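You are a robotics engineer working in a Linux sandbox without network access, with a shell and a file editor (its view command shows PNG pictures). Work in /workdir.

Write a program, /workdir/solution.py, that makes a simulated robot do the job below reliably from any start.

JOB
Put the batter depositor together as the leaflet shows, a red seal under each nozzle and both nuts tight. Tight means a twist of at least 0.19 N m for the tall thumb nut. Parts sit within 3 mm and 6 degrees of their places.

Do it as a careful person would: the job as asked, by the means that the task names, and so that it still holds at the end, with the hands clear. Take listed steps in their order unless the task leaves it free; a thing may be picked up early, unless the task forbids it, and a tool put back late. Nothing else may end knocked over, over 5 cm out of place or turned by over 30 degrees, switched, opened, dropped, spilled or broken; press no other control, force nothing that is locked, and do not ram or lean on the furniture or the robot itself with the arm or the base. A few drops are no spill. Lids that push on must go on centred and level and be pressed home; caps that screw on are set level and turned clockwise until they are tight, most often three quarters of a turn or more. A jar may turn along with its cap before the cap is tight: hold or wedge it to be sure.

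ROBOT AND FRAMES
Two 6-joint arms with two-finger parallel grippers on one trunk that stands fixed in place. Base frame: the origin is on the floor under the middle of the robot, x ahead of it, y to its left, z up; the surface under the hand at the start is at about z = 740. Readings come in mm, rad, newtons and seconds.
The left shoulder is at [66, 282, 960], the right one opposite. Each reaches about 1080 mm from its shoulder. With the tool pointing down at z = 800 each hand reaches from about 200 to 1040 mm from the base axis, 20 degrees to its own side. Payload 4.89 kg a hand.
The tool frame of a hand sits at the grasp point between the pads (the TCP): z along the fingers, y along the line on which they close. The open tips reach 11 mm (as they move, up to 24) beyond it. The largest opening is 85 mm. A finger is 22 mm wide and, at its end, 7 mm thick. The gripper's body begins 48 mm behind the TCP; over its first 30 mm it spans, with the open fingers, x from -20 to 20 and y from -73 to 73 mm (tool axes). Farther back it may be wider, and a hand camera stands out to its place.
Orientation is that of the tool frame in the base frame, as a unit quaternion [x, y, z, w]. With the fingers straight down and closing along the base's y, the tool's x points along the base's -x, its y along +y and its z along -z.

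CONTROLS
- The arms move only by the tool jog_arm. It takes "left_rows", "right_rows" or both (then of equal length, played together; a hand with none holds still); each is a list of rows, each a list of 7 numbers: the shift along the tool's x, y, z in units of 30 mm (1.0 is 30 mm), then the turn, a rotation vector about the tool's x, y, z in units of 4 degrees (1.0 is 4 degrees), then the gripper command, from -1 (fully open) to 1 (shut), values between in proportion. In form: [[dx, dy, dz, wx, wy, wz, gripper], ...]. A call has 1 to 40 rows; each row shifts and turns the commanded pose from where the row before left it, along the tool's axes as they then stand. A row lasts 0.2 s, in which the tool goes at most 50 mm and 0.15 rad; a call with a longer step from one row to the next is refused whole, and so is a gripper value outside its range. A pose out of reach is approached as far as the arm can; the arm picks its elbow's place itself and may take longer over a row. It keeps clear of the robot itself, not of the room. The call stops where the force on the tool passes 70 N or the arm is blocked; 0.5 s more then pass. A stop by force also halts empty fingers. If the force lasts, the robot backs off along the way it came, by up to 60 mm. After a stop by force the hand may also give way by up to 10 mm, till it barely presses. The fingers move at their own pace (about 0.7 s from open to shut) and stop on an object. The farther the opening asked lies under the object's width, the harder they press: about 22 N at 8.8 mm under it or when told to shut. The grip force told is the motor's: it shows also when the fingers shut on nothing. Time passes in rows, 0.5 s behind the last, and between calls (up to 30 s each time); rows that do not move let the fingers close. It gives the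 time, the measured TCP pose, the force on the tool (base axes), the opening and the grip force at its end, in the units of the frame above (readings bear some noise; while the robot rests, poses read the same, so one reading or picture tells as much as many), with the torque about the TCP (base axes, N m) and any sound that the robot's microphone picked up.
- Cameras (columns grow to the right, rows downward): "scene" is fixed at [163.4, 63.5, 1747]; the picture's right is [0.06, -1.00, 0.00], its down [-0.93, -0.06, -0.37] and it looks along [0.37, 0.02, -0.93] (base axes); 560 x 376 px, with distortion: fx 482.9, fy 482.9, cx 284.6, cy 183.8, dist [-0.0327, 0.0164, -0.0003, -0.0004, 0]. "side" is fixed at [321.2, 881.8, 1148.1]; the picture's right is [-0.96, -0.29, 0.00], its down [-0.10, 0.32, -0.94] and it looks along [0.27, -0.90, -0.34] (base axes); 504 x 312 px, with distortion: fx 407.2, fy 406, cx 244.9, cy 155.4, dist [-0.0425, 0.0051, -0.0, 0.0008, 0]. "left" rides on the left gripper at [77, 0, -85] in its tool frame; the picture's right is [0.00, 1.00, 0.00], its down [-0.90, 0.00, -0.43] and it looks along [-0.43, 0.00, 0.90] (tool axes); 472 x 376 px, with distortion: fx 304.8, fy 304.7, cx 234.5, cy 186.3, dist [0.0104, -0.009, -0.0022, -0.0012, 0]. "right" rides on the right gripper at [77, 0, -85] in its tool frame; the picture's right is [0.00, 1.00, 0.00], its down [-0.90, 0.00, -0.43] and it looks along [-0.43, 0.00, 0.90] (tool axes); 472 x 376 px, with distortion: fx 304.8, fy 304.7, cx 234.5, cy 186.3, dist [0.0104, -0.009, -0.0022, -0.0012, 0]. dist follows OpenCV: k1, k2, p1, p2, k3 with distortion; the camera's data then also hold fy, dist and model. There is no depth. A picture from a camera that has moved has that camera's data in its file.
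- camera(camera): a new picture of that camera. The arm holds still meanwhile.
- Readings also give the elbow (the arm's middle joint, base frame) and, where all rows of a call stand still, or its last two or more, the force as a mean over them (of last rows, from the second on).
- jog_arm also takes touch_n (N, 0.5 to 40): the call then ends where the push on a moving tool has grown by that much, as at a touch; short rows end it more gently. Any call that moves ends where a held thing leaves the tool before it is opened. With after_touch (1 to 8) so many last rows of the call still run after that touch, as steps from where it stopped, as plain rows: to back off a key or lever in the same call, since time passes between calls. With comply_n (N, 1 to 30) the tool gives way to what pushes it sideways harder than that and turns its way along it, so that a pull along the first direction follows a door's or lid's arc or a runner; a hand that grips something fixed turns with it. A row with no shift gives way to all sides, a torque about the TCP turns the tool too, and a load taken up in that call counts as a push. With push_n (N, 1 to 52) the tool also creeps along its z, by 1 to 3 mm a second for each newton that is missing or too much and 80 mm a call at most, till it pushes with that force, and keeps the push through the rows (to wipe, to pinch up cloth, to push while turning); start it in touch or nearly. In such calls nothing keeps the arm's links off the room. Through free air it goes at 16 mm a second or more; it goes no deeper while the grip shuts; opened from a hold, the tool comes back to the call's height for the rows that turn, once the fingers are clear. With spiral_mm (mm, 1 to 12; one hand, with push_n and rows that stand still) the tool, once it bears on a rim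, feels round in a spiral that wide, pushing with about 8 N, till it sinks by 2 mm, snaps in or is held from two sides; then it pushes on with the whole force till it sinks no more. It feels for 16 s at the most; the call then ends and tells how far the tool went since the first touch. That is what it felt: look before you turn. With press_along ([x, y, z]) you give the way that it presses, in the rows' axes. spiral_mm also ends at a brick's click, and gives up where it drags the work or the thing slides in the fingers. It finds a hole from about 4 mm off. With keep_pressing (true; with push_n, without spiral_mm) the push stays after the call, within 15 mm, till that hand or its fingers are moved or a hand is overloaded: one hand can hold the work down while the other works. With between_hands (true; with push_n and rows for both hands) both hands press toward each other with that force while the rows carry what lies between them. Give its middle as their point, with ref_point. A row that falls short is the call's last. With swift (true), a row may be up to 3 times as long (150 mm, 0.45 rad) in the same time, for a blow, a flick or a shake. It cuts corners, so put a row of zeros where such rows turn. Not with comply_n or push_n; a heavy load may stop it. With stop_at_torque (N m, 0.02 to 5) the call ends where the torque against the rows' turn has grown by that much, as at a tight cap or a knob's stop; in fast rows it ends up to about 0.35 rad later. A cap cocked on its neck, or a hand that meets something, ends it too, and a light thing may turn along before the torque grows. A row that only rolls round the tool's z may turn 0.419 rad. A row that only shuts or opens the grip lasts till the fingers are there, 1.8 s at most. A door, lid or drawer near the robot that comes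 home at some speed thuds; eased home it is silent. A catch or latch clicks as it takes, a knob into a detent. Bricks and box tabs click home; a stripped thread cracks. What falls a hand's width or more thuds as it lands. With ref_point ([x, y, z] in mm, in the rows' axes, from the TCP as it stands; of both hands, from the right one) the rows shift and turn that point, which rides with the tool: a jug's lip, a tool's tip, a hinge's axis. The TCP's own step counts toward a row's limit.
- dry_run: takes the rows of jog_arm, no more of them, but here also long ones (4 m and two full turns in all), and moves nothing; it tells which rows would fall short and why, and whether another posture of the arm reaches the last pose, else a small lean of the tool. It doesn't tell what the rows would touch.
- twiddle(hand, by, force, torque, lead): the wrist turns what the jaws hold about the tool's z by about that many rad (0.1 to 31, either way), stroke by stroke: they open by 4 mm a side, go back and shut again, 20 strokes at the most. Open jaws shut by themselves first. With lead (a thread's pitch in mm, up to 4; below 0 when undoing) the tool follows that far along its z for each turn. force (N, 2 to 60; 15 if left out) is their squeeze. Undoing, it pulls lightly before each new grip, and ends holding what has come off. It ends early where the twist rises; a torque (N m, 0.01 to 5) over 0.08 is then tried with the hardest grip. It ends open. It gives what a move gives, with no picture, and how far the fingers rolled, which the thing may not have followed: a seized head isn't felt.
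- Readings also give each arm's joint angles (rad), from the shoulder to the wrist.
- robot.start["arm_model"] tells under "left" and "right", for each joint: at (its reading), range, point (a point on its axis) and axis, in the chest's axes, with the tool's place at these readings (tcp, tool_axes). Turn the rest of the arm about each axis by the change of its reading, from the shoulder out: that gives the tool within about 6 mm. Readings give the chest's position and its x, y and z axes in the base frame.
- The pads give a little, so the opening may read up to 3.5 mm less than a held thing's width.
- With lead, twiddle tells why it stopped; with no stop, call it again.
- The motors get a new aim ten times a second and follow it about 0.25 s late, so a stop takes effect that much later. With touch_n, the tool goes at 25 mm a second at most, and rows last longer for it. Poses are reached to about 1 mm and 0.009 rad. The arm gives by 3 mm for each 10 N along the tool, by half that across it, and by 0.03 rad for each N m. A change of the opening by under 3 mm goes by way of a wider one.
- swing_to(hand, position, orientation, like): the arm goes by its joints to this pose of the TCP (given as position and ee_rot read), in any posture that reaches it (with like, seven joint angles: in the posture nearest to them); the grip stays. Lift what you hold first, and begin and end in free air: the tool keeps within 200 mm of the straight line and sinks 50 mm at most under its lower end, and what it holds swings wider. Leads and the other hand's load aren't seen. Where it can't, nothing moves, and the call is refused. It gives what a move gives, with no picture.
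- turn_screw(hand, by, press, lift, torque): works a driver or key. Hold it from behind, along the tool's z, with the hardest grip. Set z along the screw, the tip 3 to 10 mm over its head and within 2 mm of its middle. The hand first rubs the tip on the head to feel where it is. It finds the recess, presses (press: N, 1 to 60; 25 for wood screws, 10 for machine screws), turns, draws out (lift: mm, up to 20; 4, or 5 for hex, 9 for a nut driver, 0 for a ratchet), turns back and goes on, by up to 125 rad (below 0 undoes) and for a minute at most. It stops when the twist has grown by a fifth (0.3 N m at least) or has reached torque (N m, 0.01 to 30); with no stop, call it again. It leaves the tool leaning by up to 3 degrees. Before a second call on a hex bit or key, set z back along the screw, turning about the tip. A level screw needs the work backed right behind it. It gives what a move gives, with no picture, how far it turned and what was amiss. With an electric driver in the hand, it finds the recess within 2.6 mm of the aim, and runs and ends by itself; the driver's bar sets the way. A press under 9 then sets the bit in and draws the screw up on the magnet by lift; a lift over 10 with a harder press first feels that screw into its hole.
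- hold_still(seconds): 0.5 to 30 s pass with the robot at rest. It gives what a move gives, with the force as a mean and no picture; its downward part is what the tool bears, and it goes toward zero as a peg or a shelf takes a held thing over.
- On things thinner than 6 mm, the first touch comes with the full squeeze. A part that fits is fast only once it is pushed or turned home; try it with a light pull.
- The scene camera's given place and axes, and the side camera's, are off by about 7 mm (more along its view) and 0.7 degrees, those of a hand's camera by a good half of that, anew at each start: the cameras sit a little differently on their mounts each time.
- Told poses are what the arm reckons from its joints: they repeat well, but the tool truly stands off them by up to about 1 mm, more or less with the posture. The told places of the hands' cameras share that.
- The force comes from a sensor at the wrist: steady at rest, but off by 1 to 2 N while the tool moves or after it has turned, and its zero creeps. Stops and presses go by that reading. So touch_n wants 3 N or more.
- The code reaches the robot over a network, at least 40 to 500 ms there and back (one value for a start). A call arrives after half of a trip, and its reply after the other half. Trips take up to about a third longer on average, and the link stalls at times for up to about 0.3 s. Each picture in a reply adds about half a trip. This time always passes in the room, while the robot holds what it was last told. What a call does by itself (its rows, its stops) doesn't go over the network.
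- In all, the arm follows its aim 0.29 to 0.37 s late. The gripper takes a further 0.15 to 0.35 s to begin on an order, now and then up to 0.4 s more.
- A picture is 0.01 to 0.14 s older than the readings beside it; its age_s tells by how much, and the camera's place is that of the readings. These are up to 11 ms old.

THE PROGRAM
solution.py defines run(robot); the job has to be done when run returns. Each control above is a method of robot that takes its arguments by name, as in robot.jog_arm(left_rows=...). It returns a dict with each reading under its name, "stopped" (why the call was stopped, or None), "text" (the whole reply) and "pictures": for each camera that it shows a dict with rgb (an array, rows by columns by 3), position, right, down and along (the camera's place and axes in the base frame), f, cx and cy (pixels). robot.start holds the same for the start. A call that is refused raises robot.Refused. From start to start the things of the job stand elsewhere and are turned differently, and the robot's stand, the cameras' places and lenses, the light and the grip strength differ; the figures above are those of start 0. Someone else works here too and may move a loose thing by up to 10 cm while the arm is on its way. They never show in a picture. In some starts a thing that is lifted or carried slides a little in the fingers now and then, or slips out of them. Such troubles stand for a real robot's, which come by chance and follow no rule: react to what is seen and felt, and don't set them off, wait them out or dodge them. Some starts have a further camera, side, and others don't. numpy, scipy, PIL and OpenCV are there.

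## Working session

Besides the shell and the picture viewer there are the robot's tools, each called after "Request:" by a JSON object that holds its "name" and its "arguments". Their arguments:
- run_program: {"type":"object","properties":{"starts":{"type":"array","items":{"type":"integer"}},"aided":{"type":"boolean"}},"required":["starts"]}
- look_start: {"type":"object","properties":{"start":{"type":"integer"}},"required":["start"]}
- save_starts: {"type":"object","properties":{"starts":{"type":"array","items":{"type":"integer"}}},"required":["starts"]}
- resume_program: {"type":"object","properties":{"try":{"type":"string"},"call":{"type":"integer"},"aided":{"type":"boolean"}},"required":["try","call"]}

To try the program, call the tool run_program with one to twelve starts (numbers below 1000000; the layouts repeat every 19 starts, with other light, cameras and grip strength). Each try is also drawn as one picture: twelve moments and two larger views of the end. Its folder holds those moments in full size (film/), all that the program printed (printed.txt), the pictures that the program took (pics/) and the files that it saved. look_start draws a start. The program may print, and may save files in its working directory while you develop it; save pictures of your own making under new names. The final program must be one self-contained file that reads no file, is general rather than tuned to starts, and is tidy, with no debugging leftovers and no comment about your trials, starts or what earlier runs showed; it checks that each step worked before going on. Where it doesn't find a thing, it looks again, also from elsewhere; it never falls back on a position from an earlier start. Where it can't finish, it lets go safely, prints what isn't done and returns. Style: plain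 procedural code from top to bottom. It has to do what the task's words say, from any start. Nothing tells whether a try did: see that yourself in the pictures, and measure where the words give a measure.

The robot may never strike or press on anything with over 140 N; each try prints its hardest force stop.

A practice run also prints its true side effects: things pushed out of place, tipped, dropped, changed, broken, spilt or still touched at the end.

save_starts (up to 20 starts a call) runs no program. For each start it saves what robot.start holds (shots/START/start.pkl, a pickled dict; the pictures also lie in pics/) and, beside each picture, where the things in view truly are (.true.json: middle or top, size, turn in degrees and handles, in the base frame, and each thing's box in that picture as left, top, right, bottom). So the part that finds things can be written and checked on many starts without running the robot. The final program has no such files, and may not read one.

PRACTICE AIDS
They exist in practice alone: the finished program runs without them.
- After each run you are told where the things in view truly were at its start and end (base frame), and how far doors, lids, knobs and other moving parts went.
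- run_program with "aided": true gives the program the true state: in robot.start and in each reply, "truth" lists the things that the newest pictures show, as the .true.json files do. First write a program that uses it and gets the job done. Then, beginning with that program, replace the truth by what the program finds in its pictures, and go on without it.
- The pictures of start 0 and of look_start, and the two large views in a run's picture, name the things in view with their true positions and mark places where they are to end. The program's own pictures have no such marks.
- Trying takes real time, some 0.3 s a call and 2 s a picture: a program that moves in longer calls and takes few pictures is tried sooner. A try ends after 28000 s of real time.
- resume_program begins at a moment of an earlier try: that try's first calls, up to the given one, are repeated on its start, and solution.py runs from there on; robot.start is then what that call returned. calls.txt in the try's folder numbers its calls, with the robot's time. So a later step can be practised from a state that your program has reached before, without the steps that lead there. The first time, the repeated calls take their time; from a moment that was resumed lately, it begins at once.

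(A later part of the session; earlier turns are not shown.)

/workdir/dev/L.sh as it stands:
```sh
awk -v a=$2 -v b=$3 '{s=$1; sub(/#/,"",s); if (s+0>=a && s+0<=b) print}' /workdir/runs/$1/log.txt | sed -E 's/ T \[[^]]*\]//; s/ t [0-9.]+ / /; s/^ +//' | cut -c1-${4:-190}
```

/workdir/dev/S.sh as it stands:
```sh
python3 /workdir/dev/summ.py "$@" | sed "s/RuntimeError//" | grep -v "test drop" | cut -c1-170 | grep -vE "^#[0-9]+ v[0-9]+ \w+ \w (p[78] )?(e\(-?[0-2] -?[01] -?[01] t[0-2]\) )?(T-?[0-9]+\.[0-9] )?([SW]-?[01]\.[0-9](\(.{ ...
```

Request:
{"name": "run_program", "arguments": {"starts": [106,107,108,109,110,111,112,113,114,115,116,117]}}

```text
start 106: the program ran to its end; ended at 1139 s after 282 calls; force stops 0; side effects: none; picture: runs/028_start106/film.png
truly, at the start (base frame, mm): depositor body middle [812.0, -54.0, 793.0], turned 105.0 degrees; slide valve middle [630.0, -329.0, 754.0], turned 92.0 degrees; stop pin middle [948.0, 180.0, 757.0], turned 41.0 degrees; red seal middle [630.0, 42.0, 744.0], turned 138.0 degrees; steel nozzle middle [819.0, -306.0, 759.0], turned 38.0 degrees; red seal middle [757.0, 245.0, 744.0], turned -155.0 degrees; steel nozzle middle [735.0, -352.0, 759.0], turned 1.0 degrees; red seal middle [713.0, 165.0, 744.0], turned 134.0 degrees; steel nozzle middle [965.0, -373.0, 759.0], turned -115.0 degrees; red seal middle [946.0, 245.0, 744.0], turned -37.0 degrees; steel nozzle middle [747.0, -260.0, 759.0], turned 162.0 degrees; clamp plate middle [552.0, 204.0, 744.0], turned -62.0 degrees; tall thumb nut middle [689.0, -237.0, 754.0], turned 45.0 degrees; tall thumb nut middle [825.0, -391.0, 754.0], turned -166.0 degrees; pin block middle [880.0, 145.0, 751.0], turned -90.0 degrees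; grinding cone middle [675.0, -610.0, 751.0], turned -90.0 degrees
truly, at the end (base frame, mm): depositor body middle [812.0, -54.0, 793.0], turned 105.0 degrees; slide valve middle [812.0, -54.0, 804.0], turned -75.0 degrees; stop pin middle [776.0, 79.0, 801.0], turned 27.0 degrees; red seal middle [829.0, -115.0, 816.0], turned 180.0 degrees; steel nozzle middle [807.0, -33.0, 839.0], turned 84.0 degrees; red seal middle [807.0, -33.0, 816.0], turned -171.0 degrees; steel nozzle middle [818.0, -74.0, 839.0], turned 47.0 degrees; red seal middle [818.0, -74.0, 816.0], turned -179.0 degrees; steel nozzle middle [828.0, -114.0, 839.0], turned -69.0 degrees; red seal middle [795.0, 7.0, 816.0], turned -57.0 degrees; steel nozzle middle [796.0, 7.0, 839.0], turned -153.0 degrees; clamp plate middle [812.0, -53.0, 828.0], turned -75.0 degrees; tall thumb nut middle [841.0, -160.0, 846.0], turned -43.0 degrees; tall thumb nut middle [783.0, 52.0, 846.0], turned -34.0 degrees; grinding cone middle [675.0, -610.0, 751.0], turned -90.0 degrees
The depositor is put together and both nuts are tight.

start 107: the program ran to its end; ended at 1775 s after 531 calls; force stops 0; side effects: none; picture: runs/028_start107/film.png
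truly, at the start (base frame, mm): depositor body middle [782.0, -43.0, 793.0], turned -90.0 degrees; slide valve middle [664.0, -258.0, 754.0], turned -86.0 degrees; stop pin middle [890.0, 48.0, 757.0], turned -167.0 degrees; red seal middle [996.0, 167.0, 744.0], turned -6.0 degrees; steel nozzle middle [884.0, -424.0, 759.0], turned 87.0 degrees; red seal middle [766.0, 228.0, 744.0], turned -26.0 degrees; steel nozzle middle [459.0, -139.0, 759.0], turned -32.0 degrees; red seal middle [895.0, 210.0, 744.0], turned -77.0 degrees; steel nozzle middle [867.0, -349.0, 759.0], turned -87.0 degrees; red seal middle [545.0, 232.0, 744.0], turned -119.0 degrees; steel nozzle middle [730.0, -220.0, 759.0], turned 109.0 degrees; clamp plate middle [623.0, 56.0, 744.0], turned 68.0 degrees; tall thumb nut middle [877.0, -129.0, 754.0], turned -136.0 degrees; tall thumb nut middle [808.0, -248.0, 754.0], turned 56.0 degrees; vanilla ganache disc middle [785.0, 542.0, 748.0], turned -90.0 degrees; grinding ring middle [755.0, -600.0, 755.0], turned -90.0 degrees
truly, at the end (base frame, mm): depositor body middle [782.0, -43.0, 793.0], turned -90.0 degrees; slide valve middle [782.0, -44.0, 804.0], turned -90.0 degrees; stop pin middle [781.0, 94.0, 801.0], turned 163.0 degrees; red seal middle [781.0, 20.0, 816.0], turned -37.0 degrees; steel nozzle middle [782.0, -23.0, 839.0], turned 118.0 degrees; red seal middle [782.0, -64.0, 816.0], turned -54.0 degrees; steel nozzle middle [782.0, -65.0, 839.0], turned -1.0 degrees; red seal middle [782.0, -22.0, 816.0], turned -106.0 degrees; steel nozzle middle [782.0, -106.0, 839.0], turned -33.0 degrees; red seal middle [782.0, -106.0, 816.0], turned -76.0 degrees; steel nozzle middle [782.0, 20.0, 839.0], turned 136.0 degrees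; clamp plate middle [782.0, -44.0, 828.0], turned -90.0 degrees; tall thumb nut middle [782.0, 67.0, 846.0], turned -78.0 degrees; tall thumb nut middle [782.0, -153.0, 846.0], turned -48.0 degrees
Trouble: the grip on the valve is lost.
The valve has slipped out of the fingers.
Trouble: the grip on the nozzle is lost.
The nozzle has slipped out of the fingers.
Trouble: the nozzle is not where it was.
The depositor is put together and both nuts are tight.

start 108: the program ran to its end; ended at 1174 s after 324 calls; force stops 0; side effects: none; picture: runs/028_start108/film.png
truly, at the start (base frame, mm): depositor body middle [726.0, 52.0, 793.0], turned -93.0 degrees; slide valve middle [611.0, -100.0, 754.0], turned -93.0 degrees; stop pin middle [578.0, 105.0, 757.0], turned -17.0 degrees; red seal middle [526.0, 82.0, 744.0], turned 134.0 degrees; steel nozzle middle [434.0, -67.0, 759.0], turned 96.0 degrees; red seal middle [832.0, 106.0, 744.0], turned 100.0 degrees; steel nozzle middle [684.0, -190.0, 759.0], turned -139.0 degrees; red seal middle [877.0, 346.0, 744.0], turned -175.0 degrees; steel nozzle middle [904.0, -317.0, 759.0], turned -134.0 degrees; red seal middle [541.0, 292.0, 744.0], turned -174.0 degrees; steel nozzle middle [769.0, -151.0, 759.0], turned -22.0 degrees; clamp plate middle [476.0, 185.0, 744.0], turned -4.0 degrees; tall thumb nut middle [711.0, -116.0, 754.0], turned -76.0 degrees; tall thumb nut middle [880.0, -258.0, 754.0], turned -135.0 degrees; pin block middle [830.0, 245.0, 751.0], turned -90.0 degrees; vanilla ganache disc middle [735.0, 642.0, 748.0], turned -90.0 degrees
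truly, at the end (base frame, mm): depositor body middle [726.0, 52.0, 793.0], turned -93.0 degrees; slide valve middle [726.0, 51.0, 804.0], turned -93.0 degrees; stop pin middle [735.0, 189.0, 801.0], turned -50.0 degrees; red seal middle [727.0, 73.0, 816.0], turned 101.0 degrees; steel nozzle middle [722.0, -11.0, 839.0], turned 123.0 degrees; red seal middle [729.0, 115.0, 816.0], turned 139.0 degrees; steel nozzle middle [730.0, 115.0, 839.0], turned -112.0 degrees; red seal middle [725.0, 31.0, 816.0], turned 153.0 degrees; steel nozzle middle [727.0, 73.0, 839.0], turned -80.0 degrees; red seal middle [722.0, -11.0, 816.0], turned 155.0 degrees; steel nozzle middle [725.0, 31.0, 839.0], turned -27.0 degrees; clamp plate middle [726.0, 52.0, 828.0], turned -93.0 degrees; tall thumb nut middle [732.0, 162.0, 846.0], turned -42.0 degrees; tall thumb nut middle [719.0, -58.0, 845.0], turned 74.0 degrees; grinding cone middle [625.0, -510.0, 751.0], turned -90.0 degrees; flour drawer middle [642.0, -606.0, 760.0], turned -84.0 degrees
Trouble: the grip on the nozzle is lost.
The nozzle has slipped out of the fingers.
The depositor is put together and both nuts are tight.

start 109: the program ran to its end; ended at 1038 s after 278 calls; force stops 0; side effects: none; picture: runs/028_start109/film.png
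truly, at the start (base frame, mm): depositor body middle [708.0, 78.0, 793.0], turned -96.0 degrees; slide valve middle [491.0, -167.0, 754.0], turned 39.0 degrees; stop pin middle [814.0, 339.0, 757.0], turned 65.0 degrees; red seal middle [615.0, 336.0, 744.0], turned 112.0 degrees; steel nozzle middle [737.0, -387.0, 759.0], turned 81.0 degrees; red seal middle [711.0, 408.0, 744.0], turned 28.0 degrees; steel nozzle middle [818.0, 73.0, 759.0], turned 89.0 degrees; red seal middle [703.0, 304.0, 744.0], turned 56.0 degrees; steel nozzle middle [713.0, -184.0, 759.0], turned 52.0 degrees; red seal middle [530.0, 243.0, 744.0], turned -1.0 degrees; steel nozzle middle [871.0, -308.0, 759.0], turned -74.0 degrees; clamp plate middle [597.0, 172.0, 744.0], turned -92.0 degrees; tall thumb nut middle [775.0, -280.0, 754.0], turned 125.0 degrees; tall thumb nut middle [552.0, -21.0, 754.0], turned 141.0 degrees; pin block middle [830.0, 245.0, 751.0], turned -90.0 degrees; vanilla ganache disc middle [735.0, 642.0, 748.0], turned -90.0 degrees
truly, at the end (base frame, mm): depositor body middle [708.0, 78.0, 793.0], turned -96.0 degrees; slide valve middle [708.0, 77.0, 804.0], turned -96.0 degrees; stop pin middle [721.0, 215.0, 801.0], turned 30.0 degrees; red seal middle [702.0, 15.0, 816.0], turned 72.0 degrees; steel nozzle middle [710.0, 99.0, 839.0], turned 105.0 degrees; red seal middle [706.0, 57.0, 816.0], turned -10.0 degrees; steel nozzle middle [702.0, 15.0, 839.0], turned 113.0 degrees; red seal middle [710.0, 99.0, 816.0], turned 20.0 degrees; steel nozzle middle [714.0, 140.0, 839.0], turned 76.0 degrees; red seal middle [714.0, 140.0, 816.0], turned -39.0 degrees; steel nozzle middle [706.0, 57.0, 839.0], turned -50.0 degrees; clamp plate middle [708.0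, 78.0, 828.0], turned -95.0 degrees; tall thumb nut middle [697.0, -32.0, 846.0], turned 33.0 degrees; tall thumb nut middle [718.0, 187.0, 846.0], turned -144.0 degrees; grinding cone middle [625.0, -510.0, 751.0], turned -90.0 degrees; flour drawer middle [642.0, -606.0, 760.0], turned -84.0 degrees
The depositor is put together and both nuts are tight.

start 110: the program ran to its end; ended at 1001 s after 275 calls; force stops 0; side effects: none; picture: runs/028_start110/film.png
truly, at the start (base frame, mm): depositor body middle [615.0, -150.0, 793.0], turned -90.0 degrees; slide valve middle [545.0, -383.0, 754.0], turned 173.0 degrees; stop pin middle [563.0, 152.0, 757.0], turned 75.0 degrees; red seal middle [506.0, -197.0, 744.0], turned -133.0 degrees; steel nozzle middle [417.0, -263.0, 759.0], turned 115.0 degrees; red seal middle [690.0, 160.0, 744.0], turned 169.0 degrees; steel nozzle middle [717.0, -178.0, 759.0], turned -34.0 degrees; red seal middle [874.0, 72.0, 744.0], turned 73.0 degrees; steel nozzle middle [768.0, -498.0, 759.0], turned -154.0 degrees; red seal middle [424.0, 164.0, 744.0], turned -65.0 degrees; steel nozzle middle [630.0, -512.0, 759.0], turned -159.0 degrees; clamp plate middle [434.0, 21.0, 744.0], turned 135.0 degrees; tall thumb nut middle [477.0, -252.0, 754.0], turned 159.0 degrees; tall thumb nut middle [704.0, -461.0, 754.0], turned 119.0 degrees; pin block middle [730.0, 45.0, 751.0], turned -90.0 degrees
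truly, at the end (base frame, mm): depositor body middle [615.0, -150.0, 793.0], turned -90.0 degrees; slide valve middle [615.0, -150.0, 804.0], turned -90.0 degrees; stop pin middle [615.0, -12.0, 801.0], turned 45.0 degrees; red seal middle [615.0, -87.0, 816.0], turned -105.0 degrees; steel nozzle middle [615.0, -171.0, 839.0], turned 144.0 degrees; red seal middle [615.0, -213.0, 816.0], turned 137.0 degrees; steel nozzle middle [616.0, -213.0, 839.0], turned 12.0 degrees; red seal middle [615.0, -129.0, 816.0], turned 74.0 degrees; steel nozzle middle [615.0, -87.0, 839.0], turned -123.0 degrees; red seal middle [615.0, -171.0, 816.0], turned -96.0 degrees; steel nozzle middle [615.0, -129.0, 839.0], turned -129.0 degrees; clamp plate middle [616.0, -150.0, 828.0], turned 90.0 degrees; tall thumb nut middle [615.0, -40.0, 846.0], turned 151.0 degrees; tall thumb nut middle [615.0, -260.0, 846.0], turned 106.0 degrees; grinding cone middle [525.0, -710.0, 751.0], turned -90.0 degrees; vanilla ganache disc middle [635.0, 442.0, 748.0], turned -90.0 degrees
The depositor is put together and both nuts are tight.

start 111: the program ran to its end; ended at 1004 s after 274 calls; force stops 0; side effects: none; picture: runs/028_start111/film.png
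truly, at the start (base frame, mm): depositor body middle [665.0, -150.0, 793.0], turned -90.0 degrees; slide valve middle [532.0, -351.0, 754.0], turned 92.0 degrees; stop pin middle [825.0, 69.0, 757.0], turned -45.0 degrees; red seal middle [776.0, -85.0, 744.0], turned -76.0 degrees; steel nozzle middle [550.0, -104.0, 759.0], turned -152.0 degrees; red seal middle [639.0, 144.0, 744.0], turned 145.0 degrees; steel nozzle middle [655.0, -420.0, 759.0], turned -29.0 degrees; red seal middle [467.0, -53.0, 744.0], turned -12.0 degrees; steel nozzle middle [773.0, -446.0, 759.0], turned -54.0 degrees; red seal middle [553.0, -50.0, 744.0], turned 87.0 degrees; steel nozzle middle [914.0, -494.0, 759.0], turned 33.0 degrees; clamp plate middle [443.0, 80.0, 744.0], turned 144.0 degrees; tall thumb nut middle [748.0, -340.0, 754.0], turned -108.0 degrees; tall thumb nut middle [682.0, -329.0, 754.0], turned 111.0 degrees; pin block middle [780.0, 45.0, 751.0], turned -90.0 degrees; grinding ring middle [655.0, -700.0, 755.0], turned -90.0 degrees
truly, at the end (base frame, mm): depositor body middle [665.0, -150.0, 793.0], turned -90.0 degrees; slide valve middle [665.0, -151.0, 804.0], turned -90.0 degrees; stop pin middle [665.0, -12.0, 801.0], turned -135.0 degrees; red seal middle [665.0, -87.0, 816.0], turned -106.0 degrees; steel nozzle middle [665.0, -213.0, 839.0], turned 178.0 degrees; red seal middle [665.0, -213.0, 816.0], turned 113.0 degrees; steel nozzle middle [665.0, -87.0, 839.0], turned 1.0 degrees; red seal middle [665.0, -129.0, 816.0], turned -43.0 degrees; steel nozzle middle [665.0, -129.0, 839.0], turned -24.0 degrees; red seal middle [665.0, -171.0, 816.0], turned 56.0 degrees; steel nozzle middle [665.0, -171.0, 839.0], turned 63.0 degrees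; clamp plate middle [665.0, -151.0, 828.0], turned 90.0 degrees; tall thumb nut middle [665.0, -260.0, 846.0], turned -101.0 degrees; tall thumb nut middle [665.0, -40.0, 846.0], turned 80.0 degrees; grinding cone middle [575.0, -710.0, 751.0], turned -90.0 degrees; vanilla ganache disc middle [685.0, 442.0, 748.0], turned -90.0 degrees
The depositor is put together and both nuts are tight.

start 112: the program ran to its end; ended at 1100 s after 281 calls; force stops 0; side effects: none; picture: runs/028_start112/film.png
truly, at the start (base frame, mm): depositor body middle [657.0, 104.0, 793.0], turned -90.0 degrees; slide valve middle [479.0, -179.0, 754.0], turned -153.0 degrees; stop pin middle [630.0, 393.0, 757.0], turned 45.0 degrees; red seal middle [780.0, 216.0, 744.0], turned -36.0 degrees; steel nozzle middle [761.0, -13.0, 759.0], turned 97.0 degrees; red seal middle [689.0, 282.0, 744.0], turned -97.0 degrees; steel nozzle middle [501.0, 52.0, 759.0], turned 55.0 degrees; red seal middle [718.0, 430.0, 744.0], turned 93.0 degrees; steel nozzle middle [891.0, -232.0, 759.0], turned -14.0 degrees; red seal middle [454.0, 282.0, 744.0], turned -169.0 degrees; steel nozzle middle [786.0, 138.0, 759.0], turned 121.0 degrees; clamp plate middle [431.0, 153.0, 744.0], turned -174.0 degrees; tall thumb nut middle [732.0, -187.0, 754.0], turned 148.0 degrees; tall thumb nut middle [743.0, -126.0, 754.0], turned -3.0 degrees; pin block middle [780.0, 295.0, 751.0], turned -90.0 degrees; vanilla ganache disc middle [685.0, 692.0, 748.0], turned -90.0 degrees
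truly, at the end (base frame, mm): depositor body middle [657.0, 104.0, 793.0], turned -90.0 degrees; slide valve middle [657.0, 104.0, 804.0], turned -90.0 degrees; stop pin middle [657.0, 242.0, 801.0], turned 14.0 degrees; red seal middle [657.0, 125.0, 816.0], turned -67.0 degrees; steel nozzle middle [657.0, 125.0, 839.0], turned 143.0 degrees; red seal middle [657.0, 168.0, 816.0], turned -48.0 degrees; steel nozzle middle [658.0, 84.0, 839.0], turned 84.0 degrees; red seal middle [658.0, 83.0, 816.0], turned 64.0 degrees; steel nozzle middle [658.0, 168.0, 839.0], turned 16.0 degrees; red seal middle [657.0, 41.0, 816.0], turned 164.0 degrees; steel nozzle middle [657.0, 42.0, 839.0], turned 92.0 degrees; clamp plate middle [658.0, 105.0, 828.0], turned 90.0 degrees; tall thumb nut middle [657.0, -6.0, 846.0], turned 126.0 degrees; tall thumb nut middle [657.0, 214.0, 846.0], turned 0.0 degrees; grinding cone middle [575.0, -460.0, 751.0], turned -90.0 degrees; flour drawer middle [592.0, -556.0, 760.0], turned -84.0 degrees
The depositor is put together and both nuts are tight.

start 113: the program ran to its end; ended at 1121 s after 280 calls; force stops 0; side effects: none; picture: runs/028_start113/film.png
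truly, at the start (base frame, mm): depositor body middle [607.0, -64.0, 793.0], turned -93.0 degrees; slide valve middle [428.0, -422.0, 754.0], turned 37.0 degrees; stop pin middle [728.0, -128.0, 757.0], turned 141.0 degrees; red seal middle [652.0, 150.0, 744.0], turned -117.0 degrees; steel nozzle middle [722.0, 9.0, 759.0], turned 147.0 degrees; red seal middle [377.0, -15.0, 744.0], turned 106.0 degrees; steel nozzle middle [588.0, -234.0, 759.0], turned 18.0 degrees; red seal middle [410.0, 52.0, 744.0], turned -57.0 degrees; steel nozzle middle [431.0, -133.0, 759.0], turned -108.0 degrees; red seal middle [408.0, 180.0, 744.0], turned -33.0 degrees; steel nozzle middle [500.0, -182.0, 759.0], turned 98.0 degrees; clamp plate middle [495.0, 30.0, 744.0], turned -90.0 degrees; tall thumb nut middle [693.0, -351.0, 754.0], turned -105.0 degrees; tall thumb nut middle [559.0, -290.0, 754.0], turned -83.0 degrees; pin block middle [730.0, 95.0, 751.0], turned -90.0 degrees; leaflet middle [879.0, -150.0, 873.0], turned -90.0 degrees
truly, at the end (base frame, mm): depositor body middle [607.0, -64.0, 793.0], turned -93.0 degrees; slide valve middle [607.0, -65.0, 804.0], turned -93.0 degrees; stop pin middle [615.0, 73.0, 801.0], turned 168.0 degrees; steel nozzle middle [608.0, -43.0, 839.0], turned 114.0 degrees; red seal middle [610.0, -1.0, 816.0], turned 73.0 degrees; steel nozzle middle [604.0, -127.0, 839.0], turned 30.0 degrees; red seal middle [608.0, -43.0, 816.0], turned -89.0 degrees; steel nozzle middle [606.0, -85.0, 839.0], turned -81.0 degrees; red seal middle [604.0, -127.0, 816.0], turned -68.0 degrees; steel nozzle middle [610.0, -1.0, 839.0], turned 126.0 degrees; clamp plate middle [607.0, -64.0, 828.0], turned -93.0 degrees; tall thumb nut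 middle [601.0, -174.0, 846.0], turned 162.0 degrees; tall thumb nut middle [612.0, 46.0, 846.0], turned 61.0 degrees; grinding cone middle [525.0, -660.0, 751.0], turned -90.0 degrees; vanilla ganache disc middle [635.0, 492.0, 748.0], turned -90.0 degrees; grinding ring middle [605.0, -650.0, 755.0], turned -90.0 degrees
The depositor is put together and both nuts are tight.

start 114: the program ran to its end; ended at 1097 s after 281 calls; force stops 0; side effects: none; picture: runs/028_start114/film.png
truly, at the start (base frame, mm): depositor body middle [602.0, 84.0, 793.0], turned -88.0 degrees; slide valve middle [425.0, -184.0, 754.0], turned -173.0 degrees; stop pin middle [718.0, 134.0, 757.0], turned -59.0 degrees; red seal middle [527.0, 345.0, 744.0], turned 88.0 degrees; steel nozzle middle [729.0, 80.0, 759.0], turned -15.0 degrees; red seal middle [396.0, 181.0, 744.0], turned 67.0 degrees; steel nozzle middle [632.0, -159.0, 759.0], turned -46.0 degrees; red seal middle [616.0, 329.0, 744.0], turned -127.0 degrees; steel nozzle middle [723.0, -182.0, 759.0], turned -170.0 degrees; red seal middle [712.0, 362.0, 744.0], turned 131.0 degrees; steel nozzle middle [749.0, -280.0, 759.0], turned -36.0 degrees; clamp plate middle [501.0, 189.0, 744.0], turned -89.0 degrees; tall thumb nut middle [734.0, -40.0, 754.0], turned 89.0 degrees; tall thumb nut middle [712.0, 20.0, 754.0], turned 71.0 degrees; pin block middle [730.0, 245.0, 751.0], turned -90.0 degrees; leaflet middle [879.0, 0.0, 873.0], turned -90.0 degrees
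truly, at the end (base frame, mm): depositor body middle [602.0, 83.0, 793.0], turned -88.0 degrees; slide valve middle [601.0, 83.0, 804.0], turned -88.0 degrees; stop pin middle [597.0, 221.0, 801.0], turned -87.0 degrees; red seal middle [601.0, 104.0, 816.0], turned 90.0 degrees; steel nozzle middle [604.0, 21.0, 839.0], turned 16.0 degrees; red seal middle [599.0, 146.0, 816.0], turned 40.0 degrees; steel nozzle middle [601.0, 105.0, 839.0], turned -13.0 degrees; steel nozzle middle [599.0, 146.0, 839.0], turned -138.0 degrees; red seal middle [604.0, 21.0, 816.0], turned 103.0 degrees; steel nozzle middle [602.0, 63.0, 839.0], turned -6.0 degrees; clamp plate middle [602.0, 84.0, 828.0], turned -88.0 degrees; tall thumb nut middle [606.0, -26.0, 845.0], turned -76.0 degrees; tall thumb nut middle [598.0, 193.0, 846.0], turned 128.0 degrees; grinding cone middle [525.0, -510.0, 751.0], turned -90.0 degrees; flour drawer middle [542.0, -606.0, 760.0], turned -84.0 degrees; grinding ring middle [605.0, -500.0, 755.0], turned -90.0 degrees
The depositor is put together and both nuts are tight.

start 115: the program ran to its end; ended at 1181 s after 318 calls; force stops 0; side effects: none; picture: runs/028_start115/film.png
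truly, at the start (base frame, mm): depositor body middle [607.0, 24.0, 793.0], turned 93.0 degrees; slide valve middle [495.0, -136.0, 754.0], turned -90.0 degrees; stop pin middle [732.0, -76.0, 757.0], turned 151.0 degrees; red seal middle [709.0, 51.0, 744.0], turned -1.0 degrees; steel nozzle middle [444.0, -121.0, 759.0], turned -145.0 degrees; red seal middle [623.0, 256.0, 744.0], turned -47.0 degrees; steel nozzle middle [404.0, -197.0, 759.0], turned 23.0 degrees; red seal middle [818.0, 299.0, 744.0], turned 155.0 degrees; steel nozzle middle [643.0, -193.0, 759.0], turned -39.0 degrees; red seal middle [496.0, 254.0, 744.0], turned 14.0 degrees; steel nozzle middle [632.0, -329.0, 759.0], turned -90.0 degrees; clamp plate middle [373.0, 99.0, 744.0], turned -172.0 degrees; tall thumb nut middle [701.0, -14.0, 754.0], turned -9.0 degrees; tall thumb nut middle [649.0, -283.0, 754.0], turned 7.0 degrees; pin block middle [730.0, 245.0, 751.0], turned -90.0 degrees; grinding ring middle [605.0, -500.0, 755.0], turned -90.0 degrees
truly, at the end (base frame, mm): depositor body middle [606.0, 24.0, 793.0], turned 93.0 degrees; slide valve middle [606.0, 23.0, 804.0], turned -87.0 degrees; stop pin middle [600.0, 161.0, 801.0], turned -176.0 degrees; red seal middle [603.0, 87.0, 816.0], turned 92.0 degrees; steel nozzle middle [608.0, 3.0, 839.0], turned -113.0 degrees; steel nozzle middle [606.0, 45.0, 839.0], turned 56.0 degrees; red seal middle [606.0, 45.0, 816.0], turned 128.0 degrees; steel nozzle middle [609.0, -39.0, 839.0], turned -21.0 degrees; red seal middle [607.0, 3.0, 816.0], turned -13.0 degrees; steel nozzle middle [603.0, 87.0, 839.0], turned -58.0 degrees; clamp plate middle [606.0, 23.0, 828.0], turned 93.0 degrees; tall thumb nut middle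 [601.0, 134.0, 846.0], turned -95.0 degrees; tall thumb nut middle [611.0, -86.0, 846.0], turned -95.0 degrees; grinding cone middle [525.0, -510.0, 751.0], turned -90.0 degrees; flour drawer middle [542.0, -606.0, 760.0], turned -84.0 degrees; grinding ring middle [605.0, -500.0, 755.0], turned -90.0 degrees
Trouble: the fingers missed the seal.
The depositor is put together and both nuts are tight.

start 116: the program ran to its end; ended at 1362 s after 361 calls; force stops 0; side effects: none; picture: runs/028_start116/film.png
truly, at the start (base frame, mm): depositor body middle [780.0, 61.0, 793.0], turned -81.0 degrees; slide valve middle [789.0, -293.0, 754.0], turned -114.0 degrees; stop pin middle [749.0, 320.0, 757.0], turned 83.0 degrees; red seal middle [878.0, 328.0, 744.0], turned 106.0 degrees; steel nozzle middle [650.0, 138.0, 759.0], turned 19.0 degrees; red seal middle [638.0, 26.0, 744.0], turned 148.0 degrees; steel nozzle middle [637.0, -325.0, 759.0], turned 130.0 degrees; red seal middle [756.0, 245.0, 744.0], turned 46.0 degrees; steel nozzle middle [524.0, -127.0, 759.0], turned 61.0 degrees; red seal middle [685.0, 254.0, 744.0], turned 70.0 degrees; steel nozzle middle [638.0, -216.0, 759.0], turned 161.0 degrees; clamp plate middle [451.0, 149.0, 744.0], turned -25.0 degrees; tall thumb nut middle [623.0, -143.0, 754.0], turned 22.0 degrees; tall thumb nut middle [543.0, -227.0, 754.0], turned 19.0 degrees; pin block middle [830.0, 245.0, 751.0], turned -90.0 degrees
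truly, at the end (base frame, mm): depositor body middle [779.0, 61.0, 793.0], turned -81.0 degrees; slide valve middle [779.0, 60.0, 804.0], turned -81.0 degrees; stop pin middle [758.0, 196.0, 801.0], turned 80.0 degrees; red seal middle [782.0, 40.0, 816.0], turned 84.0 degrees; steel nozzle middle [769.0, 123.0, 839.0], turned -3.0 degrees; red seal middle [769.0, 123.0, 816.0], turned 126.0 degrees; steel nozzle middle [783.0, 40.0, 839.0], turned 174.0 degrees; red seal middle [776.0, 82.0, 816.0], turned 54.0 degrees; steel nozzle middle [789.0, -2.0, 839.0], turned 100.0 degrees; red seal middle [789.0, -2.0, 816.0], turned 53.0 degrees; steel nozzle middle [776.0, 81.0, 839.0], turned -159.0 degrees; clamp plate middle [779.0, 60.0, 828.0], turned -81.0 degrees; tall thumb nut middle [796.0, -48.0, 846.0], turned -60.0 degrees; tall thumb nut middle [763.0, 169.0, 846.0], turned 110.0 degrees; grinding cone middle [625.0, -510.0, 751.0], turned -90.0 degrees; flour drawer middle [642.0, -606.0, 760.0], turned -84.0 degrees
Trouble: the grip on the pin is lost.
The pin has slipped out of the fingers.
Trouble: the grip on the seal is lost.
The seal has slipped out of the fingers.
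The depositor is put together and both nuts are tight.

start 117: the program ran to its end; ended at 1157 s after 319 calls; force stops 0; side effects: none; picture: runs/028_start117/film.png
truly, at the start (base frame, mm): depositor body middle [665.0, 0.0, 793.0], turned -90.0 degrees; slide valve middle [460.0, -284.0, 754.0], turned -39.0 degrees; stop pin middle [688.0, 208.0, 757.0], turned 161.0 degrees; red seal middle [777.0, 105.0, 744.0], turned 29.0 degrees; steel nozzle middle [486.0, -28.0, 759.0], turned -106.0 degrees; red seal middle [779.0, -1.0, 744.0], turned -160.0 degrees; steel nozzle middle [775.0, -213.0, 759.0], turned 78.0 degrees; red seal middle [833.0, 285.0, 744.0], turned 15.0 degrees; steel nozzle middle [966.0, -301.0, 759.0], turned -66.0 degrees; red seal middle [550.0, 46.0, 744.0], turned -141.0 degrees; steel nozzle middle [656.0, -222.0, 759.0], turned -120.0 degrees; clamp plate middle [469.0, 152.0, 744.0], turned -16.0 degrees; tall thumb nut middle [855.0, -274.0, 754.0], turned 34.0 degrees; tall thumb nut middle [876.0, -328.0, 754.0], turned 165.0 degrees; pin block middle [780.0, 195.0, 751.0], turned -90.0 degrees; grinding ring middle [655.0, -550.0, 755.0], turned -90.0 degrees
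truly, at the end (base frame, mm): depositor body middle [665.0, 0.0, 793.0], turned -90.0 degrees; slide valve middle [665.0, 0.0, 804.0], turned -90.0 degrees; stop pin middle [665.0, 137.0, 801.0], turned 146.0 degrees; steel nozzle middle [665.0, -21.0, 839.0], turned -76.0 degrees; red seal middle [665.0, 63.0, 816.0], turned -131.0 degrees; steel nozzle middle [665.0, 21.0, 839.0], turned 107.0 degrees; red seal middle [664.0, -63.0, 816.0], turned -15.0 degrees; steel nozzle middle [665.0, -63.0, 839.0], turned -36.0 degrees; red seal middle [664.0, 21.0, 816.0], turned -171.0 degrees; steel nozzle middle [665.0, 63.0, 839.0], turned -90.0 degrees; clamp plate middle [665.0, 0.0, 828.0], turned -90.0 degrees; tall thumb nut middle [665.0, 110.0, 846.0], turned 177.0 degrees; tall thumb nut middle [664.0, -110.0, 846.0], turned 77.0 degrees; grinding cone middle [575.0, -560.0, 751.0], turned -90.0 degrees; flour drawer middle [592.0, -656.0, 760.0], turned -84.0 degrees; grinding ring middle [655.0, -550.0, 755.0], turned -90.0 degrees
Trouble: the valve is not where it was.
The depositor is put together and both nuts are tight.
```

```bash
cd /workdir/dev; sh S.sh '028_*'; for d in ../runs/028_*; do echo -n "${d: -3}: "; grep "twiddle" $d/log.txt | grep "0.27" | sed -E "s/.*'by': (np.float64\()?([0-9.]{3}).*rolled:? ([-0-9.]+)(.*)/\3 \4/" | awk '{printf "%s%s ", $1, (index($0,"rose to the torque")?"T":"-")}'; echo; done; grep -h twiddle ../runs/028_start114/log.txt | tail -6 | cut -c1-520
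```

```text
===== 028_start106
#108 v37 seal r T3.2 S-2.1(0.8) mT
turn mT tw tw tw
turn mT tw tw tw! tw!
turn mT tw! tw tw! tw tw! tw! valT pinT nozT nozT nozT nozT plaT nutT nutT
===== 028_start107
#67 ! sight_seat ('the grip on the valve is lost')
#67 ! slide_valve_in ('the grip on the valve is lost') valF
#188 v63 seal l p24 T-0.9 mT
#212 ! sight_seat ('the grip on the nozzle is lost')
#212 ! lower_onto ('the grip on the nozzle is lost') nozT nozF nozF nozF
#273 v90 TOPPLED nozzle <627.6 76.4 761.8 y-62.3 z(11.2 -11.0)v> <626.4 77.9 761.8 y-61.7 z(11.3 -10.9)v> 0.15
#273 ! pick ('the nozzle is not where it was') nozT nozT nozT nozF SETDOWN nozT nozT nozT nozF
#353 v122 TOPPLED nozzle <880.5 -311.9 757.1 y34.6 z(51.1 32.5)v> <880.4 -313.5 757.1 y34.1 z(51.5 32.0)v> 0.71 SETDOWN nozT nozT nozT nozF
#397 v138 TOPPLED nozzle <653.3 123.0 757.1 y-45.3 z(41.7 -42.2)v> <652.7 122.9 757.1 y-45.1 z(41.9 -42.1)v> 0.60 SETDOWN nozT nozT nozT nozF
#457 v158 plate r T0.1 mF plaT
turn mT tw tw tw
turn mT tw tw tw! tw!
turn mT tw! tw! valT pinT nozT nozT nozT nozT plaT nutT nutT
===== 028_start108
#170 ! sight_seat ('the grip on the nozzle is lost')
#170 ! lower_onto ('the grip on the nozzle is lost') nozT nozF nozF nozF
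#251 v77 plate l T21.2 W4.4 W0.4 mT
#266 v80 nut r T5.4 S-2.5(0.2) mT
#281 v83 nut l p20 T7.7 S0.1(1.6) mT
turn mT tw tw tw
turn mT tw tw tw tw! tw!
turn mT tw! tw! valT pinT nozT nozT nozT nozT plaT nutT nutT
===== 028_start109
turn mT tw tw tw
turn mT tw tw tw! tw!
turn mT tw! tw! valT pinT nozT nozT nozT nozT plaT nutT nutT
===== 028_start110
turn mT tw tw
turn mT tw tw tw! tw!
turn mT tw tw! tw! valT pinT nozT nozT nozT nozT plaT nutT nutT
===== 028_start111
turn mT tw tw
turn mT tw tw tw! tw!
turn mT tw! tw! valT pinT nozT nozT nozT nozT plaT nutT nutT
===== 028_start112
turn mT tw tw tw
turn mT tw tw tw! tw!
turn mT tw! tw! valT pinT nozT nozT nozT nozT plaT nutT nutT
===== 028_start113
#199 v58 nozzle r p16 T0.1 mT
turn mT tw tw tw
turn mT tw tw tw! tw!
turn mT tw! tw! valT pinT nozT nozT nozT nozT plaT nutT nutT
===== 028_start114
turn mT tw tw tw
turn mT tw tw tw! tw!
turn mT tw! tw! valT pinT nozT nozT nozT nozT plaT nutT nutT
===== 028_start115
#144 ! pick ('the fingers missed the seal') seaT seaT seaT seaF
turn mT tw tw tw
turn mT tw tw tw! tw!
turn mT tw! tw! valT pinT nozT nozT nozT nozT plaT nutT nutT
===== 028_start116
#88 ! sight_seat ('the grip on the pin is lost')
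#88 ! lower_onto ('the grip on the pin is lost') pinF
#149 ! sight_seat ('the grip on the seal is lost')
#149 ! lower_onto ('the grip on the seal is lost') seaF seaF seaF seaF
#191 v69 seal l SEEN(-0.0 -0.5 -2.7 a-0.4) T1.2 mT
#215 v75 seal l SEEN(-0.1 -0.2 -3.5 a-0.3) T1.4 mT
#253 v84 nozzle r T2.7 S2.7(0.5) S2.6(0.9) mT
#292 v93 plate l T4.5 W2.1 W0.1 mT
turn mT tw tw tw
turn mT tw tw tw! tw!
turn mT tw! tw! valT pinT nozT nozT nozT nozT plaT nutT nutT
===== 028_start117
#63 ! pick ('the valve is not where it was') valF
turn mT tw tw tw
turn mT tw tw tw! tw!
turn mT tw! tw! valT pinT nozT nozT nozT nozT plaT nutT nutT
106: #247- 15.708- 1.571- #257- 15.708- 3.526T 0.0T 1.588T 6.161- 0.0T 2.932- 
107: #500- 15.708- 1.745- #510- 15.708- 3.979T 0.0T 0.803T 0.0T 
108: #293- 15.708- 1.92- #303- 15.708- 4.067- 0.279T 0.017T 2.705T 0.0T 
109: #248- 15.708- 2.094- #258- 15.708- 3.927T 0.0T 0.803T 0.0T 
110: #247- 15.01- #255- 15.708- 2.443T 0.175T 2.583- 0.0T 0.0T 
111: #247- 15.01- #255- 15.708- 2.251T 0.0T 3.281T 0.0T 
112: #251- 15.708- 1.92- #261- 15.708- 3.159T 0.0T 2.95T 0.0T 
113: #249- 15.708- 1.745- #259- 15.708- 3.927T 0.0T 0.785T 0.087T 
114: #251- 15.708- 1.92- #261- 15.708- 4.869T 0.017T 2.548T 0.0T 
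115: #288- 15.708- 1.745- #298- 15.882- 4.381T 0.0T 3.403T 0.0T 
116: #331- 15.708- 1.745- #341- 15.708- 3.491T 0.0T 0.803T 0.0T 
117: #288- 15.708- 1.745- #298- 15.708- 3.526T 0.0T 1.065T 0.0T 
 #261 + twiddle r 0 {'by': 31, 'torque': 0.27, 'lead': 1.0} <605.8 -26.4 871.9 y-127.2 z(-0.1 0.2)v> F [2.6, 1.6, -4.5] T [0.1, 0.25, -0.13] w 38.0 0.1 t 909.8 fingers rolled: 19.548 | strokes: 7
 #262 + twiddle r 0 {'by': np.float64(25.690934211693047), 'torque': 0.27, 'lead': 1.0} <606.0 -25.9 870.3 y-127.0 z(0.3 -0.5)v> F [2.7, 1.7, -4.6] T [0.09, 0.26, -0.13] w 38.0 0.0 t 972.3 fingers rolled: 15.708 | strokes: 6
 #263 + twiddle r 0 {'by': np.float64(9.982934211693063), 'torque': 0.27, 'lead': 1.0} <605.7 -26.5 869.0 y-52.3 z(-0.2 -0.2)v> F [1.9, 1.0, -3.2] T [0.08, 0.17, -0.08] w 38.5 0.1 t 1013.9 fingers rolled: 4.869 | strokes: 4 | stopped: the twist at the wrist rose to the torque asked for
 #264 + twiddle r 0 {'by': np.float64(5.113934211693106), 'torque': 0.27, 'lead': 1.0} <605.6 -26.4 868.7 y-58.0 z(-0.1 -0.1)v> F [1.8, 1.8, -2.9] T [-0.01, 0.17, -0.1] w 38.8 0.1 t 1026.2 fingers rolled: 0.017 | strokes: 2 | stopped: the twist at the wrist rose to the torque asked for
 #272 + twiddle l 0 {'by': np.float64(10.680934211693073), 'torque': 0.27, 'lead': 1.0} <597.0 193.5 869.4 y-3.2 z(0.1 -0.1)v> F [-1.8, 1.8, -2.4] T [-0.22, -0.21, -0.02] w 38.0 0.1 t 1069.9 fingers rolled: 2.548 | strokes: 3 | stopped: the twist at the wrist rose to the torque asked for
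 #273 + twiddle l 0 {'by': np.float64(8.132934211693051), 'torque': 0.27, 'lead': 1.0} <597.0 193.5 869.5 y-5.3 z(0.1 -0.0)v> F [-1.8, 2.1, -1.6] T [-0.26, -0.2, 0.0] w 38.0 0.1 t 1082.6 fingers rolled: 0.0 | strokes: 2 | stopped: the twist at the wrist rose to the torque asked for
```

View /workdir/runs/028_start115/film.png

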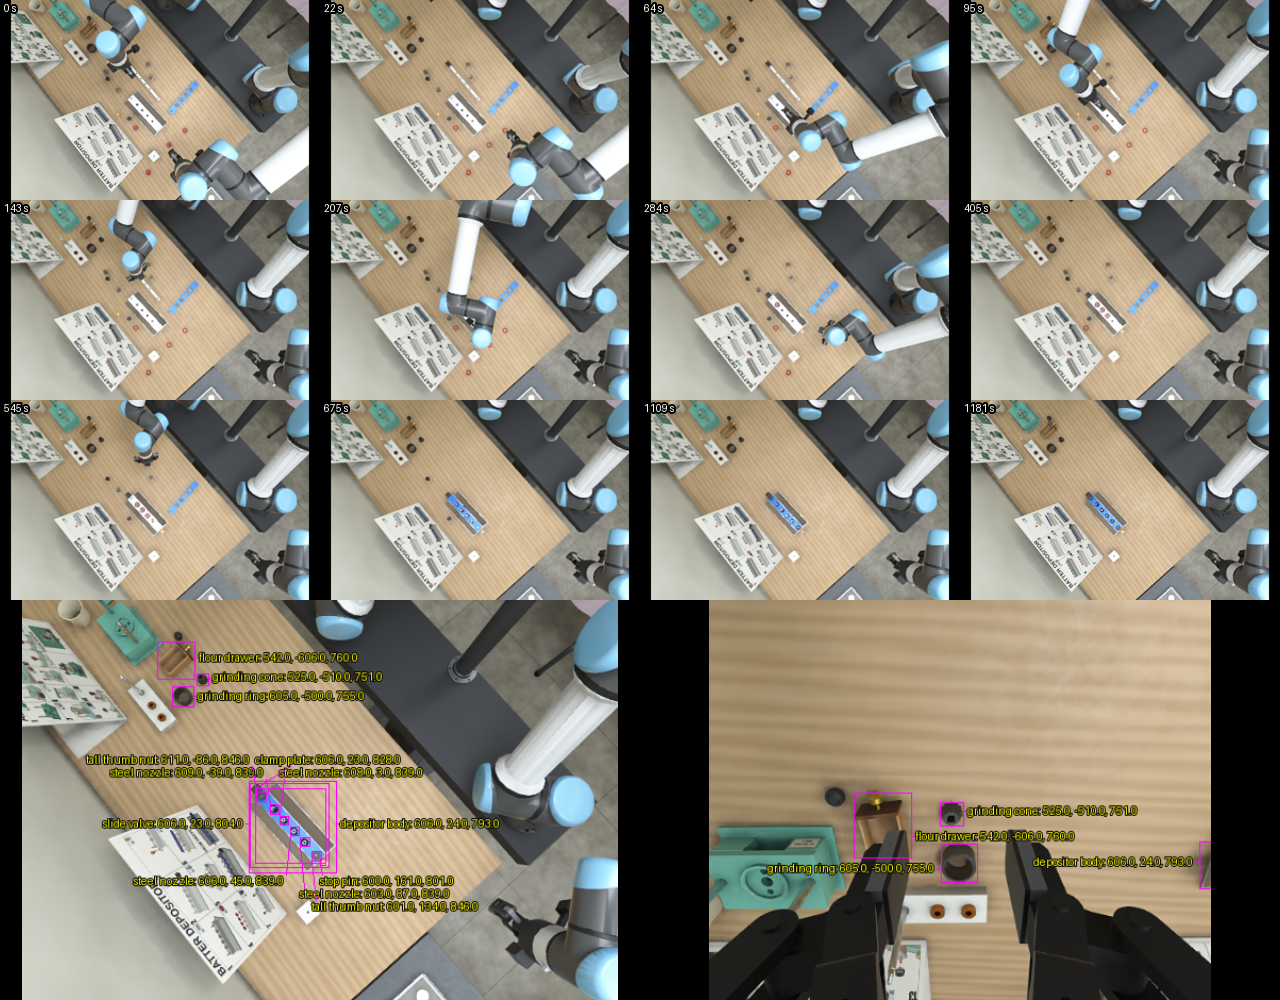

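```bash
cd /workdir/dev; grep -A22 "> turn_nut" ../runs/028_start106/log.txt | tail -22 | sed 's/np.float64//; s/the twist at the wrist//' | cut -c1-300; sh L.sh 028_start115 136 144 170; grep "find_things" ../runs/028_start115/log.txt | grep -o "seal<[^ ]* [^ ]*" | tr '\n' ' '; grep -h " w 2[45]\.[0-9] " ../runs/028_start106/log.txt | tail -2 | cut -c1-150
```

```text
 #262 ~  r 19  <381.7 -501.5 1071.0 y0.2 z(-0.2 -0.0)v> F [-5.1, -1.4, -3.9] T [0.36, -0.6, -0.15] w 40.3 0.2 t 960.6 
 #263 ~  l 19  <781.8 51.1 913.1 y-74.9 z(-0.2 0.1)v> F [0.7, 0.0, 0.2] T [-0.02, 0.11, 0.01] w 60.3 0.0 t 965.6 
 #264 seen_in_place [v71] nut <110.0 0.0 92.5 y0.0 z(0.0 0.0)> -> True
 #265 ~  l 2  <781.8 51.3 913.2 y-74.9 z(-0.2 0.1)v> F [0.4, 0.1, -0.2] T [-0.02, 0.06, 0.0] w 40.3 0.1 t 967.6 
 #266 ~  l 4  <783.0 52.8 899.2 y-74.9 z(-0.1 -0.1)v> F [-0.5, 0.0, 0.3] T [-0.03, -0.07, 0.02] w 40.3 0.2 t 969.1 
 #267 +  l 7 {'touch_n': 6} <783.8 51.6 870.1 y-74.9 z(0.0 -0.2)v> F [-0.3, 0.1, 0.0] T [0.02, -0.04, -0.01] w 40.3 0.1 t 971.3 
 #268 + twiddle l 0 {'by': (10.680934211692984), 'torque': 0.27, 'lead': 1.0} <783.3 52.6 869.3 y13.8 z(0.5 -0.1)v> F [2.0, 3.0, 0.5] T [-0.4, 0.25, -0.02] w 38.5 0.1 t 998.6 fingers rolled: 1.588 | strokes: 4 | stopped:  rose to the torque asked for
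 #269 + twiddle l 0 {'by': (9.09293421169301), 'torque': 0.27, 'lead': 1.0} <782.7 52.5 868.1 y14.0 z(1.0 0.2)v> F [1.8, 2.8, 1.1] T [-0.35, 0.24, -0.01] w 38.5 0.1 t 1058.4 fingers rolled: 6.161 | strokes: 8
 #270 + twiddle l 0 {'by': (2.9319342116929783), 'torque': 0.27, 'lead': 1.0} <782.7 52.5 868.2 y10.2 z(1.0 0.3)v> F [2.7, 2.5, 1.0] T [-0.33, 0.36, 0.0] w 38.5 0.0 t 1071.0 fingers rolled: 0.0 | strokes: 2 | stopped:  rose to the torque asked for
 #271 + twiddle l 0 {'by': (2.9319342116929783), 'torque': 0.27, 'lead': 1.0} <782.9 52.6 867.7 y-157.9 z(1.0 0.2)v> F [-0.4, -1.3, -1.1] T [0.2, -0.01, -0.04] w 37.7 0.0 t 1081.5 fingers rolled: 2.932 | strokes: 2
 #272 + twiddle l 0 {'by': (11.309667764616194), 'torque': 0.21, 'lead': 1.0} <782.8 52.5 867.8 y10.8 z(1.0 0.2)v> F [2.4, 2.9, 0.9] T [-0.38, 0.31, -0.02] w 39.3 0.1 t 1103.5 fingers rolled: 0.0 | strokes: 2 | stopped:  rose to the torque asked for
 #273 + twiddle l 0 {'by': (11.309667764616194), 'torque': 0.21, 'lead': 1.0} <783.0 52.5 867.8 y9.5 z(0.9 0.3)v> F [1.7, 2.7, 1.1] T [-0.35, 0.23, -0.01] w 38.5 0.0 t 1116.7 fingers rolled: 0.0 | strokes: 2 | stopped:  rose to the torque asked for
 #274 ~  l 5  <783.1 52.6 918.2 y9.5 z(1.1 0.2)v> F [2.2, 2.8, 0.3] T [-0.35, 0.3, -0.02] w 40.3 0.1 t 1118.4 
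#274 < turn_nut True
#274 > inspect_body 
 #275 ~  l 19  <381.1 500.0 1070.9 y-0.2 z(-0.3 0.0)v> F [1.8, 2.1, 0.9] T [-0.28, 0.23, 0.0] w 40.3 0.0 t 1123.0 
 #276 ~  r 18  <791.3 -126.4 986.0 y15.3 z(-6.2 22.9)v> F [-3.3, -1.8, -3.2] T [0.52, -0.3, -0.29] w 85.3 0.1 t 1128.0 
 #278 ~  r 10  <735.3 -74.7 984.1 y15.4 z(14.8 3.9)v> F [-3.1, -1.3, -3.0] T [0.38, -0.41, -0.13] w 85.3 0.0 t 1131.0 
 #280 ~  r 10  <758.1 -2.2 985.8 y15.0 z(5.7 -22.9)v> F [-5.7, -1.9, -3.5] T [0.21, -0.71, 0.19] w 85.3 0.0 t 1134.1 
 #281 check_body [v72 v73 v74] -> True
#281 < inspect_body [v72 v73 v74]
#281 seen_in_place [v72 v73 v74] valve <0.0 0.0 50.0 y0.0 z(0.0 0.0)> -> True
#136 ~  l 5  <607.0 43.7 886.3 y-87.2 z(-0.1 0.6)v> F [-0.5, 0.4, -0.1] w 42.8 0.1 
#137 seen_in_place [v44] seal <21.0 0.0 72.0 y0.0 z(0.0 0.0)> -> True
#137 > pick  seal <63.0 0.0 72.0 y0.0 z(0.0 0.0)>
#138 ~  l 16  <708.9 50.1 809.6 y-45.2 z(-0.2 0.1)v> F [0.1, -1.1, 0.2] w 44.1 0.0 
#139 locate v45 seal <709.0 50.5 740.0 y0.0 z(0.0 0.0)> -> [<709.8 50.1 740.0 y0.0 z(0.0 0.0)> 0.99]
#140 ~  l 2  <709.7 49.4 801.6 y-45.2 z(-0.2 0.1)v> F [0.1, -1.2, 0.9] w 44.1 0.0 
#141 +  l 9 {'touch_n': 6} <710.6 50.5 764.0 y-44.7 z(0.2 -0.2)v> F [-0.6, 0.5, -0.3] w 44.1 0.1 
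#142 ~  l 2  <710.5 50.3 764.4 y-44.7 z(0.2 -0.2)v> F [0.3, -0.1, 0.7] w 0.0 32.1 
#143 ~  l 2  <710.4 50.3 764.2 y-44.7 z(0.2 -0.2)v> F [0.0, 0.1, -0.9] w 44.7 0.1 
#144 ~  l 5  <710.0 49.8 809.9 y-45.2 z(-0.1 0.0)v> F [0.1, 0.7, -0.7] w 44.7 0.0 
#144 ! pick RuntimeError('the fingers missed the seal')
#144 > take_stock  seal
seal<709.0 50.5 seal<623.0 255.2 seal<495.8 252.9 seal<818.3 297.6 seal<753.0 14.3  #236 ~  r 8  <783.1 51.7 891.8 y105.1 z(0.1 0.1)v> F [1.7, 0.9, 1.4] T [-0.21, 0.21, 0.06] w 25.2 20.3 t 583.8 
 #237 +  r 9 {'touch_n': 5} <783.5 52.4 874.9 y105.5 z(-0.2 -0.3)v> F [-0.3, -0.1, 0.4] T [0.11, -0.08, 0.0] w 25.2 21.3 t 586.1 stopped in row 8 (rig
```

```bash
cd /workdir; cat dev/x6.py | head -40; for d in runs/028_* runs/020_*; do echo -n "${d: -3}:"; for h in l r; do grep -E "~  $h 2 .* w (2[2-9]|1[3-6])\.[0-9] [1-9][0-9]\." $d/log.txt | head -1 | sed -E 's/.* w [0-9.]+ ([0-9]+).*/\1/' | tr '\n' ' '; done; done
```

```text
def scatter(robot, kinds):
    state.update(readings=dict(robot.start), mount={hand: np.eye(4) for hand in HANDS}, calibrated={},
                 wood={hand: [] for hand in HANDS}, asked={hand: 85 for hand in HANDS}, held=None, body=None,
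                 leaflet=None, things=[], missed=[], fitted={}, done=set(), surveys=0, unsure=True)
    survey(robot)
    for kind in kinds:
        try:
            pick(robot, kind, seat_of(kind, 0))
        except RuntimeError:
            continue
        hand, w = state['held']['hand'], state['held']['width']
        top = within_reach(hand, shifted(tool(hand), Z * (TABLE + 150 - tool(hand)[2, 3])))
        way = unit((state['body'][:3, 3] - top[:3, 3]) * [1, 1, 0])
        try:
            move(robot, hand, top)
        except RuntimeError:
            pass
        state['held'] = None
        state['asked'][hand] = w + 20
        jog(robot, hand, [shifted(top, way * 14 * k) @ frame(rotation=turn([.5, .5, .7], 3 * k)) for k in range(1, 6)])


def experiment(robot):
    scatter(robot, 'valve plate pin seal seal nozzle nozzle nozzle nut nut'.split())
    mark('SCANS', _L['n'])
    scan(robot, 45)
    scan(robot, -45)
106:20 20 107:29 29 108:19 20 109:27 27 110:23 23 111:30 31 112:27 26 113:40 40 114:43 44 115:42 42 116:36 36 117:38 37 100:20 20 101:25 25 102:36 35 103:24 24 104:41 41 105:29 29 
```

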